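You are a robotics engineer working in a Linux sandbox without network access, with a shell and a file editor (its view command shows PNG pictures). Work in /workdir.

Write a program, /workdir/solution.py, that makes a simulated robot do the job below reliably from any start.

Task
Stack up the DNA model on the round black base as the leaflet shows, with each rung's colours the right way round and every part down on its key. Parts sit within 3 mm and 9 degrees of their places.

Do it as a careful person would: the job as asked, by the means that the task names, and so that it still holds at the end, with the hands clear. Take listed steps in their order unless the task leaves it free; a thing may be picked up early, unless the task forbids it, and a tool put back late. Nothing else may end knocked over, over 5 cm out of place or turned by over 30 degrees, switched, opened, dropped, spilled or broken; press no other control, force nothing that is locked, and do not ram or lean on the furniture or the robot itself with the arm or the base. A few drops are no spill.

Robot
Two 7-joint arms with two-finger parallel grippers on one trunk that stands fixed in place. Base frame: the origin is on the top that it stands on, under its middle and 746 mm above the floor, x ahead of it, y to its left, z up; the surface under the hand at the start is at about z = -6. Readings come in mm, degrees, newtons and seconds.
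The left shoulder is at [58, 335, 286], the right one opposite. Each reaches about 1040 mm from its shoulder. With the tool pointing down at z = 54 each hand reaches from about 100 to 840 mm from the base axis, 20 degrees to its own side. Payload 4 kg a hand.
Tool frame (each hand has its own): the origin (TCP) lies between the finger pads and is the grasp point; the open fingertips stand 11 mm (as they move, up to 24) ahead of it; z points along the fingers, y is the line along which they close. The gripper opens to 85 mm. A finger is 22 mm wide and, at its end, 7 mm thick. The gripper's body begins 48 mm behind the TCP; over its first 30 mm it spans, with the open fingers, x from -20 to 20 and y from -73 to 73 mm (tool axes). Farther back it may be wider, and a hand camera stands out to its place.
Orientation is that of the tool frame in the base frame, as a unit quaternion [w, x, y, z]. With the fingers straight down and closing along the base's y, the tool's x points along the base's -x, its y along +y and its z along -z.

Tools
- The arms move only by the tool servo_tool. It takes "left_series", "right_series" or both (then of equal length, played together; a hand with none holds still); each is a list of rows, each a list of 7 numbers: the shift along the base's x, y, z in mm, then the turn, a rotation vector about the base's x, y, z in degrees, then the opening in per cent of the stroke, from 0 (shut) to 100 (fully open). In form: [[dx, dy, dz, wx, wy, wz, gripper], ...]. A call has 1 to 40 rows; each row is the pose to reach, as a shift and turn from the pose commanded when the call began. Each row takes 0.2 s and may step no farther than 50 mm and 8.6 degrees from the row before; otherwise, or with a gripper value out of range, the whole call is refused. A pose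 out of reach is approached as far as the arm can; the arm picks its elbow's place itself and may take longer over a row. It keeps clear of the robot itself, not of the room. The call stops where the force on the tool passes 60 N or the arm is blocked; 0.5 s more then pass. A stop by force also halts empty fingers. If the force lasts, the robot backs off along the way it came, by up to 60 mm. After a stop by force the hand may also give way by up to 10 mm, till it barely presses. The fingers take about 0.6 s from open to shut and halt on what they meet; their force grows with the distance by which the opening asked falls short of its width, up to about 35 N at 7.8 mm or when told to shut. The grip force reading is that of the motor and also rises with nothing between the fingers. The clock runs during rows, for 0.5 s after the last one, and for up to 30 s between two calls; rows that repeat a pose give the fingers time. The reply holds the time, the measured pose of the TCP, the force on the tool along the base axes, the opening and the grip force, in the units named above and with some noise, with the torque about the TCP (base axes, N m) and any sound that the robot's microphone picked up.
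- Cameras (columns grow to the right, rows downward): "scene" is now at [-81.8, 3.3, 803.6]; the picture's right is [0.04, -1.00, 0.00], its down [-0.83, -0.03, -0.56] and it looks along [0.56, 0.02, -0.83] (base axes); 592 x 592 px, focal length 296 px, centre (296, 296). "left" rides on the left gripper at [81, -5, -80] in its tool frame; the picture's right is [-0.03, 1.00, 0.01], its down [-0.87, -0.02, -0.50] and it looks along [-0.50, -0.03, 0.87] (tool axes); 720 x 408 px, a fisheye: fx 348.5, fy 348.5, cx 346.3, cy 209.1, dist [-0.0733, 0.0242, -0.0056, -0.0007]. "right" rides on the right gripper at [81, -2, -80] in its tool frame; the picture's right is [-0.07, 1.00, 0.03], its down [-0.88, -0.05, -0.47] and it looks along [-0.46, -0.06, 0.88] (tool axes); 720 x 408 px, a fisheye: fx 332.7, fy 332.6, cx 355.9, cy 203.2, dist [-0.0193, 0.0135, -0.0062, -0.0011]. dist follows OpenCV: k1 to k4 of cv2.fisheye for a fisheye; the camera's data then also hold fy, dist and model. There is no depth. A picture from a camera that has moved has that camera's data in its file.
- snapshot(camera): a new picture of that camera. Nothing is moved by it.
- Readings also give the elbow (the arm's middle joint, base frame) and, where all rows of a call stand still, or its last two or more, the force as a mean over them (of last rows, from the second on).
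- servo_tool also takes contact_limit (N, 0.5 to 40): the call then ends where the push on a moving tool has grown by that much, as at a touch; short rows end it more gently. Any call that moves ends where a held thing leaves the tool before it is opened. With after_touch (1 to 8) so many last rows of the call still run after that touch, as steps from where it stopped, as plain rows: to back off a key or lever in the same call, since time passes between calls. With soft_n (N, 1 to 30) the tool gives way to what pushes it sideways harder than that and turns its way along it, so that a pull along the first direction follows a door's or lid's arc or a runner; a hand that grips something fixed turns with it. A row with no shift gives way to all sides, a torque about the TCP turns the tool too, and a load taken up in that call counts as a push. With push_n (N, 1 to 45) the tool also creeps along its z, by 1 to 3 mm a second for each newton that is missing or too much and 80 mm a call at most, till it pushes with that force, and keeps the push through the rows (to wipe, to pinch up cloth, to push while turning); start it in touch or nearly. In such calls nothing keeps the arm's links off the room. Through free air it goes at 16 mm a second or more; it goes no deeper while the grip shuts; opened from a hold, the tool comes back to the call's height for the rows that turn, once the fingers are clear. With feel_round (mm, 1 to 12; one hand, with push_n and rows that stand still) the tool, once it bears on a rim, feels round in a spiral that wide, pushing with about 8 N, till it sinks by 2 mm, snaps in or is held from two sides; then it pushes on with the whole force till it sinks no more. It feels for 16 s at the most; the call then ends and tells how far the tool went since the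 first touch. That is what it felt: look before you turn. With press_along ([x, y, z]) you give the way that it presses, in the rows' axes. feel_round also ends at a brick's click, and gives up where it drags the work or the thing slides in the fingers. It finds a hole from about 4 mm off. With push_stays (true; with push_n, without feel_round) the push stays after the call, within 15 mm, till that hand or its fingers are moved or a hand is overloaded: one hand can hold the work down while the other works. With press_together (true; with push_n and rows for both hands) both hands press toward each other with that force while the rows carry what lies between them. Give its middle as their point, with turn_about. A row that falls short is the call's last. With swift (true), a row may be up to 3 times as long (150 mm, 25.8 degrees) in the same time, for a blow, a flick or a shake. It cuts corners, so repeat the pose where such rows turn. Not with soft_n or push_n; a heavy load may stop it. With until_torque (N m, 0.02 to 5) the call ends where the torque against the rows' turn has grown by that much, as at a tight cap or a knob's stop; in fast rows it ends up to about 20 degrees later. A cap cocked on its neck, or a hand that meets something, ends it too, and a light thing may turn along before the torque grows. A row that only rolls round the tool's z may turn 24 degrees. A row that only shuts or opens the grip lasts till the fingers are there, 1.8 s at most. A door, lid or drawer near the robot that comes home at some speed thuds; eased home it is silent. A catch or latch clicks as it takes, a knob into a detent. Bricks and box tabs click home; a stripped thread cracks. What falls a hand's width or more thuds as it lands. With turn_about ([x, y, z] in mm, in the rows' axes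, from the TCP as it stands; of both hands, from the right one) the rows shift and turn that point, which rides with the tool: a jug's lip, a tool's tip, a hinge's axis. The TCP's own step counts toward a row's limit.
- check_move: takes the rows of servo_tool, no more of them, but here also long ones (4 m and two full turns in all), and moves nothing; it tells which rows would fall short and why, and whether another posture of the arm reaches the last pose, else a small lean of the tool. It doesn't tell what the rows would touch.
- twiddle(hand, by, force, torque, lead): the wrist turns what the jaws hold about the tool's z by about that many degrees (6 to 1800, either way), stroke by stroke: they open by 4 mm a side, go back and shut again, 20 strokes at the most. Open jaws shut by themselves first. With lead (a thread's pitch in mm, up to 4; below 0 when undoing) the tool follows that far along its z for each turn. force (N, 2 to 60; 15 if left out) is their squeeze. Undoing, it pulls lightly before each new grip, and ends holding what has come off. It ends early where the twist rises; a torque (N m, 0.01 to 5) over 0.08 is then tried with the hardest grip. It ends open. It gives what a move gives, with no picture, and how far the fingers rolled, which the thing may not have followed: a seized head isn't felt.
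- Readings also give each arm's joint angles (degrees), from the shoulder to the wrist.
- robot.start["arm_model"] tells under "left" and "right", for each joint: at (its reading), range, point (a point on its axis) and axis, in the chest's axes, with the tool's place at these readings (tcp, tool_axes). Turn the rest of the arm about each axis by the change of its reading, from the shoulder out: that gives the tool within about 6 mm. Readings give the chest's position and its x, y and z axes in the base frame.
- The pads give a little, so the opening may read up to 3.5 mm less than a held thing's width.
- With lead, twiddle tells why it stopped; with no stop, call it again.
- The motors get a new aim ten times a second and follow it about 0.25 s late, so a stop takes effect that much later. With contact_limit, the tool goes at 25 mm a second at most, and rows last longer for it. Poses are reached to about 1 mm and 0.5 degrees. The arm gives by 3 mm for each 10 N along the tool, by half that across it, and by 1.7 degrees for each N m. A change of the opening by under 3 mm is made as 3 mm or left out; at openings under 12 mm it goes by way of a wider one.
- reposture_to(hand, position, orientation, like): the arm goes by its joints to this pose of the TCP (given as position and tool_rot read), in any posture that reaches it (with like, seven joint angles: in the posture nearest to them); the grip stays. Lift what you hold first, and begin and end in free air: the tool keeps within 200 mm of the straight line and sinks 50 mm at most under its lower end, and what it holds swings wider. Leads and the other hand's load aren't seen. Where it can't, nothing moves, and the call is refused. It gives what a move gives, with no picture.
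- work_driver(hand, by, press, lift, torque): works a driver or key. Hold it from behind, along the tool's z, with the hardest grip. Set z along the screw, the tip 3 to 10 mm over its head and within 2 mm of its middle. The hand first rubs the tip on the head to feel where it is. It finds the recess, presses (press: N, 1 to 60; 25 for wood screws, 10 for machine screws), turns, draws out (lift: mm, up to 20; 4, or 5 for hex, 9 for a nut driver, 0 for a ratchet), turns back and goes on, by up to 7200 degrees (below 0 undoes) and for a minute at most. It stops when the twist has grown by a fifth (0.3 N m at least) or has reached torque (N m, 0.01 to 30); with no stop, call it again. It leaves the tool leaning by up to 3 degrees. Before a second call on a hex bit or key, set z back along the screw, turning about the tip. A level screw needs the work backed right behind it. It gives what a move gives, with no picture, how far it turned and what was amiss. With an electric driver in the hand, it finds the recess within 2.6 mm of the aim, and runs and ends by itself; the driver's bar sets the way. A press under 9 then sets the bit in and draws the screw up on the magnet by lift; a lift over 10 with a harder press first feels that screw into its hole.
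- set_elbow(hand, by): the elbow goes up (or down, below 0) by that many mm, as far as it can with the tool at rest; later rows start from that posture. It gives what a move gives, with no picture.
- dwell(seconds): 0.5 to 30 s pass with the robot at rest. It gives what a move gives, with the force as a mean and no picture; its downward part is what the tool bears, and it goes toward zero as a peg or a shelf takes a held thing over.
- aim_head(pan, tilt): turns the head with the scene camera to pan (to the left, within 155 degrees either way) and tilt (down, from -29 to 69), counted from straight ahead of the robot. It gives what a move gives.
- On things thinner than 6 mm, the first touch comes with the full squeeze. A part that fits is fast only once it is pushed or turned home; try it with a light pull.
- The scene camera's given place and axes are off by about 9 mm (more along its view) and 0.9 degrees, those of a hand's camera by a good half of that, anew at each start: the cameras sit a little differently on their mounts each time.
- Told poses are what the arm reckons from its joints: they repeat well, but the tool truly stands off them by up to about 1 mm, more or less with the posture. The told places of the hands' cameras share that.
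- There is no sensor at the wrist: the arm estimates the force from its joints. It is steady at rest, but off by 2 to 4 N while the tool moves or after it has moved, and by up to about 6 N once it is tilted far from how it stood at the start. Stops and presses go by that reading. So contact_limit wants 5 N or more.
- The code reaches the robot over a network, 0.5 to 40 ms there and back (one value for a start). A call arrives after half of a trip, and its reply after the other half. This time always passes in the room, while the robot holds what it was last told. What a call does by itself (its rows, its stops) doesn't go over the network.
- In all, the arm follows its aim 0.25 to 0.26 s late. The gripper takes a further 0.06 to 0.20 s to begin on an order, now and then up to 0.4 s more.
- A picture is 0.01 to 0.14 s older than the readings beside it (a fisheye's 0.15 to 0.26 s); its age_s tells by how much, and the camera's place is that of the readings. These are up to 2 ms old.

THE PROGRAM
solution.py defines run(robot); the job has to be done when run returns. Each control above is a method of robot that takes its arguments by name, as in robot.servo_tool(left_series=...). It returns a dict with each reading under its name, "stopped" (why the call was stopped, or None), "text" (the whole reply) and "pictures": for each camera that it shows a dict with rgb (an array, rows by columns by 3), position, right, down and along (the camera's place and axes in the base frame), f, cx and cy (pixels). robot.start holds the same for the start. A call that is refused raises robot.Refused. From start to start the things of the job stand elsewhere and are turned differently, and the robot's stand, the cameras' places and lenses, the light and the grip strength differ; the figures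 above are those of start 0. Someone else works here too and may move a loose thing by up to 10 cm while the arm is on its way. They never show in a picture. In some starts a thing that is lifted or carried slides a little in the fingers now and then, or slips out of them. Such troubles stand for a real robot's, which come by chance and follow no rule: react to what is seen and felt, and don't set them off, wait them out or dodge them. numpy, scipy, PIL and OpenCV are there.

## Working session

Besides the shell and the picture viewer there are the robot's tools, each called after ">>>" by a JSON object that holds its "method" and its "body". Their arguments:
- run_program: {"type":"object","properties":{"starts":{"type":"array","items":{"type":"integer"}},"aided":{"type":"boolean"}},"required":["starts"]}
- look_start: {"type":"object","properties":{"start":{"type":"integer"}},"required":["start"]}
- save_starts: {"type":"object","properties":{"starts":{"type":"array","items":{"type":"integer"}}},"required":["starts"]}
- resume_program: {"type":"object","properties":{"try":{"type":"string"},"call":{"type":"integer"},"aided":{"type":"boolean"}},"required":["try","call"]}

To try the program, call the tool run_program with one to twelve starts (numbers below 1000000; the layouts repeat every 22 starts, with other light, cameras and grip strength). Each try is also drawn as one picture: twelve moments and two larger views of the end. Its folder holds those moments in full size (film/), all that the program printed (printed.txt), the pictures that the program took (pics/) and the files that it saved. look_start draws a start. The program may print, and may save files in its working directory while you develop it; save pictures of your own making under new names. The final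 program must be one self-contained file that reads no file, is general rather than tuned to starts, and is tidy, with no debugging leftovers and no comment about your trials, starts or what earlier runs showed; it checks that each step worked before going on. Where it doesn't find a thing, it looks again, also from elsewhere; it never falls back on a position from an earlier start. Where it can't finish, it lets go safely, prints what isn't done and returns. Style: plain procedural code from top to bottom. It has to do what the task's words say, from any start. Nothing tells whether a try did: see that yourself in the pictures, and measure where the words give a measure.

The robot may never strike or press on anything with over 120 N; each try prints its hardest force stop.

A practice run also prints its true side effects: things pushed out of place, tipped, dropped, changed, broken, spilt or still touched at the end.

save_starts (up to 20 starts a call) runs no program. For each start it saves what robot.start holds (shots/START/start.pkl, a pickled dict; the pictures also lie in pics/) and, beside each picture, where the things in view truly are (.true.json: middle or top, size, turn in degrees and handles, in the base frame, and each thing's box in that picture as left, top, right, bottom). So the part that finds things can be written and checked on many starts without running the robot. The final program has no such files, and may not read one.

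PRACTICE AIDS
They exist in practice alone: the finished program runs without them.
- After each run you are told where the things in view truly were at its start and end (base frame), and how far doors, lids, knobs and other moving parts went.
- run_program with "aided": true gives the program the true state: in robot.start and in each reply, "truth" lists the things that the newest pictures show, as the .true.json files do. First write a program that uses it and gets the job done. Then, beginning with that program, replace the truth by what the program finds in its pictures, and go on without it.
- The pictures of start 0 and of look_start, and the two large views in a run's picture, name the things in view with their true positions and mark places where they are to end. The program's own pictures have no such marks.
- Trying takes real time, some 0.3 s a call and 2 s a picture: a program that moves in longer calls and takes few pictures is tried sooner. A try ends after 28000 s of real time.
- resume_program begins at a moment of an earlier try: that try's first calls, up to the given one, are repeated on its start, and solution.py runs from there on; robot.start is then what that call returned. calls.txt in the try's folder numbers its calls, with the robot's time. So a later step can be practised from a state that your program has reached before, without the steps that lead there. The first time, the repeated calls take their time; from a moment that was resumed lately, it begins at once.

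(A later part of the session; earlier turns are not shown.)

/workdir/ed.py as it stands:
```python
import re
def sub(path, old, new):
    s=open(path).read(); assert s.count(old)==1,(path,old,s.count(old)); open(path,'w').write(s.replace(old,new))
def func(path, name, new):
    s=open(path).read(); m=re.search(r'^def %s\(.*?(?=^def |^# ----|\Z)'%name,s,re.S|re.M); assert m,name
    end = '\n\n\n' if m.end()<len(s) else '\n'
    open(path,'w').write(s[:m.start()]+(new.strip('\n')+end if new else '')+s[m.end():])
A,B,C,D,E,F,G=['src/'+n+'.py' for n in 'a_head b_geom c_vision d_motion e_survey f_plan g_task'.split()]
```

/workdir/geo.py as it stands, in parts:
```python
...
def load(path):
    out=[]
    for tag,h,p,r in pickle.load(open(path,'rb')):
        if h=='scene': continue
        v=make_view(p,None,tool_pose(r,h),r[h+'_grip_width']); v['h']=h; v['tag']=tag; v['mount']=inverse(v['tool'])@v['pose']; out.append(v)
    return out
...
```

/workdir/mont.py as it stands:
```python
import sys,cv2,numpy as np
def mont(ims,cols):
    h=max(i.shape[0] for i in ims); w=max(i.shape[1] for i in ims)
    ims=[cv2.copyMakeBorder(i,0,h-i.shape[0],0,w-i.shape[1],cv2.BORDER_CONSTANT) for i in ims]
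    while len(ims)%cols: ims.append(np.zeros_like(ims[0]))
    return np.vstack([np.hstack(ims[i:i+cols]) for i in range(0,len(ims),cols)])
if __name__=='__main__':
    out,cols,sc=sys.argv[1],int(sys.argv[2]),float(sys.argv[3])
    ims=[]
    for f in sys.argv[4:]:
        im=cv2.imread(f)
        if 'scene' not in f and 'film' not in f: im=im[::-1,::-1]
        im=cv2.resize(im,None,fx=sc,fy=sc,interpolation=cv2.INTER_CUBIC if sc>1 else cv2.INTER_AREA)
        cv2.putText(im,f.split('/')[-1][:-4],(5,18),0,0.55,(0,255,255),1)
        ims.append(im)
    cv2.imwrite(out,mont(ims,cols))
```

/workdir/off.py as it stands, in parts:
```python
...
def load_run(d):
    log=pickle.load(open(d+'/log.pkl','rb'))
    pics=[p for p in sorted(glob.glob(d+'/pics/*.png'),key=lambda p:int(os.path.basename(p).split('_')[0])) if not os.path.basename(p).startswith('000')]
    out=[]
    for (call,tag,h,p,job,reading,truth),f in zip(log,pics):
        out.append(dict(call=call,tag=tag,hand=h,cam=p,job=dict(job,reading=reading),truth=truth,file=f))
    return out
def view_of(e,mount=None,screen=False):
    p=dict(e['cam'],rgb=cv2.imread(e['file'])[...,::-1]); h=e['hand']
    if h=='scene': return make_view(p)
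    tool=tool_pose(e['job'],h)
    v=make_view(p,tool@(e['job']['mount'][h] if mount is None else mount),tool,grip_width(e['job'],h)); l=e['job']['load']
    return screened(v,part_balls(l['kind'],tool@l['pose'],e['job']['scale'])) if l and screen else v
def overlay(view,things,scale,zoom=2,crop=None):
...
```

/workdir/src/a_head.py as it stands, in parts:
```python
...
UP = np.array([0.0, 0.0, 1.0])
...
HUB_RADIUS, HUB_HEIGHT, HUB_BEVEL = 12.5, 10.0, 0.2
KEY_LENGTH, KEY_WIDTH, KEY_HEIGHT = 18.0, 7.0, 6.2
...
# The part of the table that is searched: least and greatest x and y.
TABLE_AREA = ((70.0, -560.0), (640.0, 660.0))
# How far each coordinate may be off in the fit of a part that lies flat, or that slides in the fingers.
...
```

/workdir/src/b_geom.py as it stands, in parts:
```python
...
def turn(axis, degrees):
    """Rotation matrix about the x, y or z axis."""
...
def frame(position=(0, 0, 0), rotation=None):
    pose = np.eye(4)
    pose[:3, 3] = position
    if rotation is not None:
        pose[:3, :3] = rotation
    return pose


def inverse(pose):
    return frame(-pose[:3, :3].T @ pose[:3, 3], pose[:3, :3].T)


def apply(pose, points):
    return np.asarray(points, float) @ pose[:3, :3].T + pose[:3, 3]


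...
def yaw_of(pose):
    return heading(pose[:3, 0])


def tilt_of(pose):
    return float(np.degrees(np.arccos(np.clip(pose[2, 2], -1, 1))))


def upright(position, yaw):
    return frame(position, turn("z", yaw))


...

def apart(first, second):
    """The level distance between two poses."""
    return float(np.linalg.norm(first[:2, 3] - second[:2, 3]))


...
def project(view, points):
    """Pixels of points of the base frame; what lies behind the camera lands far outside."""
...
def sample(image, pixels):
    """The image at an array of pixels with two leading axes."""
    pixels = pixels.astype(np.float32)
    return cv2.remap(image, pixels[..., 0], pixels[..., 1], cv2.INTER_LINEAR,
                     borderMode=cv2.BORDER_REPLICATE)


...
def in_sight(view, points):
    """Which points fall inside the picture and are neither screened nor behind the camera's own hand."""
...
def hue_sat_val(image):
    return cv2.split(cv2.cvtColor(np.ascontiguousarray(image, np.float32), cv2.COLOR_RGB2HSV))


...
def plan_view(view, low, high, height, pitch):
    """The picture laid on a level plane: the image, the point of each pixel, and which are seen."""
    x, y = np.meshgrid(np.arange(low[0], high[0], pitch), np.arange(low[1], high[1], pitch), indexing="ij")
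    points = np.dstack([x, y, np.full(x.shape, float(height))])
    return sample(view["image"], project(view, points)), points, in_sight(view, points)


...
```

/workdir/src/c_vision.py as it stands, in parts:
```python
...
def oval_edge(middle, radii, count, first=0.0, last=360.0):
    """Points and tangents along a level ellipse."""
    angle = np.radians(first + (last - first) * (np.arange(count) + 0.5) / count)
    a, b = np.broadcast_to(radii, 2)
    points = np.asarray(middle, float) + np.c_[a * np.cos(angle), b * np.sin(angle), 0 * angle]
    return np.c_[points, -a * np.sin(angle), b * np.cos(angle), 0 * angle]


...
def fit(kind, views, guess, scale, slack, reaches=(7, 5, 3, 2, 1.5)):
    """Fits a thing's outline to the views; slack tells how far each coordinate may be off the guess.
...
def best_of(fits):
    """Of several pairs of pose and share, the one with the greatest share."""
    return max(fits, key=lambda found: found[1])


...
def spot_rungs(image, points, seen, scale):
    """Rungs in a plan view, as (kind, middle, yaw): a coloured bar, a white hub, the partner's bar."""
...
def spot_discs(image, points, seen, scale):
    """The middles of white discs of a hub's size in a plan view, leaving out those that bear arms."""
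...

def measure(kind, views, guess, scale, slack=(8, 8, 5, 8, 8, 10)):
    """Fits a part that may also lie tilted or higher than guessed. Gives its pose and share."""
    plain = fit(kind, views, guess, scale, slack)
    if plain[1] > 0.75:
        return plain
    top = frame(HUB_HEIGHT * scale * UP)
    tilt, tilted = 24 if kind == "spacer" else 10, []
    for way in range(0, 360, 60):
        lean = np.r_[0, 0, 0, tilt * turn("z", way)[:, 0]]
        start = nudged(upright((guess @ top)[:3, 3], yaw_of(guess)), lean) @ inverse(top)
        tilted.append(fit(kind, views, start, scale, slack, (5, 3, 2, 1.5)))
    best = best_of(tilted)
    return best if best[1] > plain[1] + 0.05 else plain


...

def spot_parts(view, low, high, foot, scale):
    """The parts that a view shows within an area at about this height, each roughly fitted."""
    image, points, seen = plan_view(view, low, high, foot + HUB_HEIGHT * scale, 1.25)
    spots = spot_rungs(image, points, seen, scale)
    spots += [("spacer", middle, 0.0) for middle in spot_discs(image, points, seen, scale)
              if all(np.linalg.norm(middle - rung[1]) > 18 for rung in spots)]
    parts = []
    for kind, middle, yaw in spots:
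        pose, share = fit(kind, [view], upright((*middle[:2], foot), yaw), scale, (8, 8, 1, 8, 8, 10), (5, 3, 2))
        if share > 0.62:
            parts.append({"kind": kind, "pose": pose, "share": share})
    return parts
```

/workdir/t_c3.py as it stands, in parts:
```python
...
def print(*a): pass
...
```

```bash
cd /workdir && cat > e2.py <<'E'
from ed import *
sub(A,'''TABLE_AREA = ((70.0, -560.0), (640.0, 660.0))''','''TABLE_AREA = ((-20.0, -560.0), (640.0, 660.0))
# How a part that has fallen over may come to rest: its yaw, pitch and roll against lying upright.
RESTS = {"rung": ((0, 8, 75), (0, -8, -75), (0, 10, 152), (0, -10, -152), (0, 0, 180)),
         "spacer": tuple((yaw, 0, 90) for yaw in range(0, 180, 20)) + tuple((yaw, 0, 149) for yaw in range(0, 360, 60))}''')
sub(B,'''def apart(first, second):''','''def hub_middle(pose, scale):
    return apply(pose, HUB_HEIGHT / 2 * scale * UP)


def part_at(middle, rotation, scale):
    """The pose of a part whose hub has that middle."""
    return frame(middle - HUB_HEIGHT / 2 * scale * rotation[:, 2], rotation)


def flipped(pose, scale):
    """The pose of a part that is turned over on the spot."""
    return part_at(hub_middle(pose, scale), pose[:3, :3] @ turn("x", 180), scale)


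def upside_down(pose):
    return tilt_of(pose) > 125


def on_edge(pose):
    return 55 < tilt_of(pose) <= 125


def apart(first, second):''')
sub(C,'''def measure(kind, views''','''def spot_glints(image, points, seen):
    """The middles of pale patches in a plan view, which may be hubs that lie on edge."""
    shade = np.log(image.min(2) + 0.1)
    score = cv2.GaussianBlur(shade, (0, 0), 3) - cv2.GaussianBlur(shade, (0, 0), 9)
    peaks = (score == cv2.dilate(score, np.ones((15, 15), np.uint8))) & (score > 0.08)
    return points[peaks & seen & (hue_sat_val(image)[1] < 0.27)]


def fit_overturned(kind, views, guess, scale):
    """Fits a part that has fallen over about where it was guessed to lie upright."""
    middle = hub_middle(guess, scale) + 7 * UP
    starts = [part_at(middle, turn("z", yaw_of(guess) + yaw) @ turn("y", pitch) @ turn("x", roll), scale)
              for yaw, pitch, roll in RESTS["spacer" if kind == "spacer" else "rung"]]
    return best_of(fit(kind, views, start, scale, (8, 8, 3, 8, 8, 10), (7, 5, 3, 2)) for start in starts)


def right_way_up(views, pose, scale):
    """A spacer's pose, turned over if the views show the dark pocket where the key should be."""
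    evidence = 0.0
    for sign, face in ((1, pose), (-1, flipped(pose, scale))):
        key, rim = (apply(face, oval_edge((0, 0, HUB_HEIGHT + z), radius, 16)[None, :, :3] * scale)
                    for z, radius in ((KEY_HEIGHT / 2, 1), (0, HUB_RADIUS - 2)))
        for view in views:
            eye = apply(inverse(face), view["pose"][:3, 3])
            inner, outer = (np.median(sample(view["image"], project(view, ring)).mean(2)) for ring in (key, rim))
            evidence += sign * max(eye[2] / np.linalg.norm(eye) - 0.15, 0) * (min(inner / (outer + 1e-3), 1) - 0.72)
    return pose if evidence >= 0 else flipped(pose, scale)


def measure(kind, views''')
func(C,'spot_parts','''def spot_parts(view, low, high, foot, scale, thorough=False):
    """The parts that a view shows within an area at about this height, each roughly fitted."""
    image, points, seen = plan_view(view, low, high, foot + HUB_HEIGHT * scale, 1.25)
    spots = spot_rungs(image, points, seen, scale)
    for middle in [*spot_discs(image, points, seen, scale), *(spot_glints(image, points, seen) if thorough else [])]:
        if all(np.linalg.norm(middle - spot[1]) > 18 for spot in spots):
            spots.append(("spacer", middle, 0.0))
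    parts = []
    for kind, middle, yaw in spots:
        guess = upright((*middle[:2], foot), yaw)
        pose, share = fit(kind, [view], guess, scale, (8, 8, 1, 8, 8, 10), (5, 3, 2))
        if thorough and share < 0.8:
            fallen, fallen_share = fit_overturned(kind, [view], guess, scale)
            pose, share = best_of([(pose, share), (fallen, fallen_share - 0.1)])
        if share > 0.62:
            parts.append({"kind": kind, "pose": pose, "share": share})
    return parts
''')
E
python3 e2.py; cat > t_ov.py <<'E'
from off import *
import off,sys,time
off.print=lambda *a:None
np.set_printoptions(suppress=True,linewidth=200,precision=2)
def kind_of(t): return 'spacer' if 'spacer' in t['name'] else 'green' if 'green' in t['name'] else 'blue' if 'blue' in t['name'] else None
if __name__=='__main__':
  out=[]
  for d in sorted(glob.glob('runs/015*')):
    L=[e for e in load_run(d) if e['tag'][1]=='survey'][-24:]; job=L[-1]['job']; s=job['scale']
    T={(kind_of(t),tuple(np.round(np.array(t['centre'])/8))):t for e in L for t in e['truth'] if kind_of(t)}
    t0=time.time(); n=0
    for e in L[8:16]:
        v=view_of(e); c=v['pose'][:3,3]+v['pose'][:3,2]*290
        low,high=np.maximum(c[:2]-300,TABLE_AREA[0]),np.minimum(c[:2]+300,TABLE_AREA[1])
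        n+=len(spot_glints(*plan_view(v,low,high,job['table']+15,1.25)))
        for p in spot_parts(v,low,high,job['table']+4.8,s,True):
            m=hub_middle(p['pose'],s); t=min(T.values(),key=lambda t:np.linalg.norm(m[:2]-t['centre'][:2]))
            ok=np.linalg.norm(m[:2]-t['centre'][:2])<14
            out.append((d,e['call'],p,t if ok else None,cv2.resize(overlay(v,[(p['kind'],p['pose'])],s,2,(m,30)),(120,120))))
    print(d,n/8,round(time.time()-t0),flush=True)
  pickle.dump(out,open('ov.pkl','wb'))
E
python3 t_ov.py; python3 - <<'E'
from off import *
import collections
O=pickle.load(open('ov.pkl','rb'))
cls=lambda t:'up' if t<20 else 'tilt' if t<55 else 'side' if t<125 else 'down'
S=collections.defaultdict(list)
for d,c,p,t,im in O: S[(p['kind']=='spacer',cls(tilt_of(p['pose'])),t and ('spacer' in t['name'],cls(t['tilt'])))].append(p['share'])
for k in sorted(S,key=str): print(k,len(S[k]),np.percentile(S[k],[10,50,90,100]).round(2))
F=sorted([o for o in O if o[3] is None and o[2]['kind']=='spacer'],key=lambda o:-o[2]['share'])
cv2.imwrite('v/a.png',mont([o[4] for o in F[::max(1,len(F)//48)][:48]],12))
E
```

```text
runs/015_start10 40.125 34
runs/015_start12 37.375 38
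runs/015_start13 43.875 36
runs/015_start20 41.75 35
runs/015_start4 50.5 44
runs/015_start7 42.25 30
(False, 'down', (False, 'down')) 15 [0.67 0.75 0.81 0.82]
(False, 'down', (False, 'side')) 1 [0.66 0.66 0.66 0.66]
(False, 'down', (False, 'tilt')) 2 [0.65 0.66 0.67 0.68]
(False, 'side', (False, 'down')) 1 [0.62 0.62 0.62 0.62]
(False, 'side', (False, 'side')) 10 [0.66 0.72 0.78 0.8 ]
(False, 'tilt', (False, 'tilt')) 3 [0.65 0.71 0.78 0.79]
(False, 'tilt', (False, 'up')) 1 [0.77 0.77 0.77 0.77]
(False, 'up', (False, 'down')) 2 [0.69 0.74 0.79 0.81]
(False, 'up', (False, 'side')) 3 [0.65 0.69 0.73 0.74]
(False, 'up', (False, 'tilt')) 1 [0.68 0.68 0.68 0.68]
(False, 'up', (False, 'up')) 72 [0.77 0.88 0.94 0.98]
(False, 'up', (True, 'down')) 1 [0.64 0.64 0.64 0.64]
(False, 'up', None) 2 [0.66 0.7  0.74 0.75]
(True, 'down', (False, 'down')) 2 [0.74 0.75 0.75 0.75]
(True, 'down', (False, 'side')) 2 [0.63 0.63 0.64 0.64]
(True, 'down', (False, 'up')) 6 [0.7  0.71 0.79 0.81]
(True, 'down', (True, 'down')) 15 [0.72 0.84 0.89 0.9 ]
(True, 'down', (True, 'side')) 1 [0.72 0.72 0.72 0.72]
(True, 'down', (True, 'up')) 2 [0.75 0.78 0.82 0.83]
(True, 'down', None) 85 [0.63 0.68 0.8  0.9 ]
(True, 'side', (False, 'side')) 3 [0.66 0.73 0.77 0.78]
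(True, 'side', (False, 'up')) 4 [0.67 0.69 0.76 0.78]
(True, 'side', (True, 'down')) 1 [0.82 0.82 0.82 0.82]
(True, 'side', (True, 'side')) 6 [0.62 0.73 0.84 0.9 ]
(True, 'side', (True, 'tilt')) 1 [0.63 0.63 0.63 0.63]
(True, 'side', None) 88 [0.63 0.69 0.78 0.89]
(True, 'tilt', (False, 'down')) 1 [0.85 0.85 0.85 0.85]
(True, 'tilt', (False, 'side')) 1 [0.77 0.77 0.77 0.77]
(True, 'tilt', (False, 'up')) 1 [0.71 0.71 0.71 0.71]
(True, 'tilt', (True, 'down')) 3 [0.82 0.86 0.88 0.88]
(True, 'tilt', (True, 'up')) 1 [0.85 0.85 0.85 0.85]
(True, 'tilt', None) 4 [0.64 0.65 0.68 0.69]
(True, 'up', (False, 'side')) 3 [0.7  0.72 0.73 0.74]
(True, 'up', (False, 'up')) 31 [0.78 0.89 1.   1.  ]
(True, 'up', (True, 'down')) 11 [0.68 0.73 1.   1.  ]
(True, 'up', (True, 'side')) 1 [0.72 0.72 0.72 0.72]
(True, 'up', (True, 'up')) 71 [0.87 0.94 0.97 1.  ]
(True, 'up', None) 19 [0.63 0.66 0.8  0.91]
```

View /workdir/v/a.png

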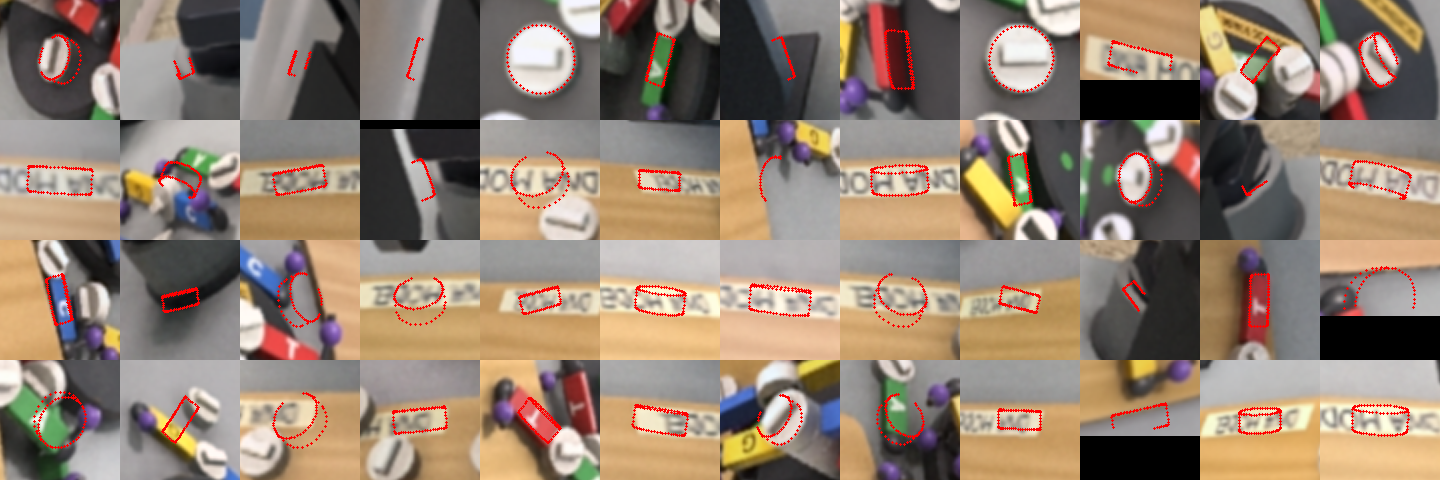

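```bash
cd /workdir && cat > e3.py <<'E'
from ed import *
func(C,'spot_glints','''def spot_glints(views, height):
    """The middles of small pale patches that the views agree on at this height."""
    contrast, total = 0.0, 1e-9
    for view in views:
        image, points, seen = plan_view(view, *TABLE_AREA, height, 1.5)
        shade = np.log(image.min(2) + 0.1)
        weight = seen * (300 / np.linalg.norm(points - view["pose"][:3, 3], axis=2)) ** 4
        rise = cv2.GaussianBlur(shade, (0, 0), 2.5) - cv2.GaussianBlur(shade, (0, 0), 7)
        contrast, total = contrast + weight * np.clip(rise, -0.2, 0.2), total + weight
    score = cv2.GaussianBlur(contrast / total, (0, 0), 1.5)
    return points[(score == cv2.dilate(score, np.ones((13, 13), np.uint8))) & (score > 0.04)]
''')
func(C,'spot_parts','''def spot_parts(view, low, high, foot, scale):
    """The parts that a view shows within an area at about this height, each roughly fitted."""
    image, points, seen = plan_view(view, low, high, foot + HUB_HEIGHT * scale, 1.25)
    spots = spot_rungs(image, points, seen, scale)
    spots += [("spacer", middle, 0.0) for middle in spot_discs(image, points, seen, scale)
              if all(np.linalg.norm(middle - rung[1]) > 18 for rung in spots)]
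    parts = []
    for kind, middle, yaw in spots:
        guess = upright((*middle[:2], foot), yaw)
        pose, share = fit(kind, [view], guess, scale, (8, 8, 1, 8, 8, 10), (5, 3, 2))
        if kind != "spacer" and share < 0.75:
            pose, share = best_of([(pose, share), fit_overturned(kind, [view], guess, scale)])
        if share > 0.62:
            parts.append({"kind": kind, "pose": pose, "share": share})
    return parts
''')
func(C,'fit_overturned','''def fit_overturned(kind, views, guess, scale):
    """Fits a part that has fallen over about where it was guessed to lie. Being unlikely, it gets a lesser share."""
    middle = hub_middle(guess, scale) + 7 * (tilt_of(guess) < 20) * UP
    starts = [part_at(middle, turn("z", yaw_of(guess) + yaw) @ turn("y", pitch) @ turn("x", roll), scale)
              for yaw, pitch, roll in RESTS["spacer" if kind == "spacer" else "rung"]]
    pose, share = best_of(fit(kind, views, start, scale, (8, 8, 3, 8, 8, 10)) for start in starts)
    return pose, share - 0.05
''')
E
python3 e3.py; cat > t_ov2.py <<'E'
from t_ov import *
out=[]
for d in sorted(glob.glob('runs/015*')):
    L=[e for e in load_run(d) if e['tag'][1]=='survey'][-24:]; job=L[-1]['job']; s=job['scale']
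    T={(kind_of(t),tuple(np.round(np.array(t['centre'])/8))):t for e in L for t in e['truth'] if kind_of(t)}
    t0=time.time(); V=[view_of(e) for e in L[:16]]
    G=spot_glints(V,job['table']+19); n=0
    for t in T.values():
        if 'spacer' in t['name'] and t['tilt']>50 and t['centre'][2]>-20: print('   ',t['centre'],t['tilt'],np.linalg.norm(G[:,:2]-t['centre'][:2],axis=1).min().round(1))
    for m in G:
        t=min(T.values(),key=lambda t:np.linalg.norm(m[:2]-t['centre'][:2])); ok=np.linalg.norm(m[:2]-t['centre'][:2])<14
        if ok and not('spacer' in t['name'] and t['tilt']>50): continue
        near=sorted((v for v in V if in_sight(v,m+oval_edge((0,0,0),25,8)[:,:3]).all()),key=lambda v:np.linalg.norm(v['pose'][:3,3]-m))[:4]
        if len(near)<3: continue
        n+=1
        pose,share=fit_overturned('spacer',near,upright((*m[:2],job['table']+4),0),s)
        sh=[fit('spacer',[v],pose,s,(.01,)*6,(1.5,))[1] for v in near]
        out.append((d,right_way_up(near,pose,s),share,sh,t if ok else None,job['table'],[cv2.resize(overlay(v,[('spacer',pose)],s,2,(m,27)),(100,100)) for v in near]))
    print(d,len(G),n,round(time.time()-t0),flush=True)
pickle.dump(out,open('ov.pkl','wb'))
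out.sort(key=lambda o:-o[2]); ims=[]
for k,o in enumerate(out):
    if k<22 or o[4]:
        print(k,o[0][14:],o[1][:3,3].round(),round(hub_middle(o[1],1)[2]-o[5]),round(tilt_of(o[1])),round(o[2],2),np.array(o[3]),o[4] and o[4]['tilt']); ims+=o[6][:3]
cv2.imwrite('v/a.png',mont(ims,12))
E
python3 t_ov2.py
```

```text
    [172.0, 80.0, 5.0] 90 3.6
runs/015_start10 177 75 38
    [375.0, 104.0, 11.0] 90 4.1
    [504.0, -592.0, 11.0] 90 112.0
    [300.0, -48.0, 28.0] 90 2.2
runs/015_start12 169 85 40
    [288.0, 18.0, 23.0] 149 1.1
    [288.0, -75.0, 21.0] 151 10.6
    [101.0, -27.0, 9.0] 90 7.1
    [497.0, -35.0, 4.0] 149 6.3
runs/015_start13 167 90 45
    [246.0, 192.0, 11.0] 180 4.0
runs/015_start20 176 95 48
    [173.0, 26.0, 5.0] 149 4.0
    [249.0, 110.0, 11.0] 77 5.4
    [152.0, 282.0, 5.0] 149 6.5
    [164.0, 115.0, 5.0] 149 4.5
    [69.0, -19.0, 9.0] 90 5.6
runs/015_start4 210 115 59
    [457.0, 58.0, 7.0] 149 7.5
    [306.0, 6.0, 12.0] 90 1.1
    [315.0, 124.0, 7.0] 149 4.6
runs/015_start7 198 93 44
0 4 [165. 116.   5.] 12 31 0.89 [0.94 0.93 0.94 0.97] 149
1 13 [495. -30.  15.] 15 150 0.86 [0.9  0.99 0.9 ] 149
2 20 [247. 192.  18.] 18 173 0.79 [0.84 1.   0.91 0.84] 180
3 4 [174.  25.   4.] 12 30 0.77 [0.89 0.9  0.91 0.82] 149
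4 4 [ 67. -26.   9.] 12 90 0.75 [0.85 0.81 0.85 0.85] 90
5 13 [ 95. -21.  11.] 16 91 0.73 [0.75 0.9  0.83 0.81] 90
6 12 [ 542. -112.   17.] 14 132 0.71 [0.7  0.85 0.72] None
7 7 [308.  13.  11.] 11 93 0.7 [0.91 0.75 0.76 0.94] 90
8 20 [583. -80.   9.] 10 138 0.68 [0.75 0.75 0.72] None
9 10 [ 170. -250.    2.] 8 113 0.66 [0.72 0.81 0.71 0.72] None
10 20 [572. -65.   2.] 11 31 0.66 [0.76 0.71 0.78] None
11 13 [ 155. -222.    7.] 9 119 0.65 [0.69 0.76 0.73 0.72] None
12 10 [173.  79.   6.] 14 91 0.64 [0.74 0.7  0.88 0.78] 90
13 12 [504.  96.  19.] 16 135 0.63 [0.68 0.6  0.66] None
14 20 [ 147. -131.   -0.] 7 59 0.63 [0.68 0.71 0.72 0.7 ] None
15 4 [ 157. -236.    5.] 6 121 0.62 [0.72 0.73 0.66 0.74] None
16 12 [386. 274.   4.] 6 70 0.6 [0.82 0.66 0.65] None
17 12 [500. 142.  13.] 10 132 0.59 [0.67 0.8  0.81] None
18 12 [ 553. -179.   20.] 17 138 0.59 [0.66 0.64 0.67] None
19 13 [ 169. -185.    3.] 10 56 0.58 [0.69 0.76 0.8  0.63] None
20 20 [213. 343.   3.] 10 59 0.58 [0.65 0.62 0.71 0.78] None
21 4 [154. 286.  11.] 10 147 0.58 [0.65 0.71 0.63 0.66] 149
23 4 [249. 118.  11.] 15 78 0.57 [0.75 0.89 0.62 0.75] 77
49 13 [285.  20.  31.] 32 149 0.46 [0.99 0.9  0.75 0.5 ] 149
62 7 [316. 130.   9.] 9 84 0.44 [0.51 0.59 0.57 0.49] 149
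90 12 [301. -45.  22.] 26 33 0.36 [0.44 0.39 0.52 0.39] 90
```

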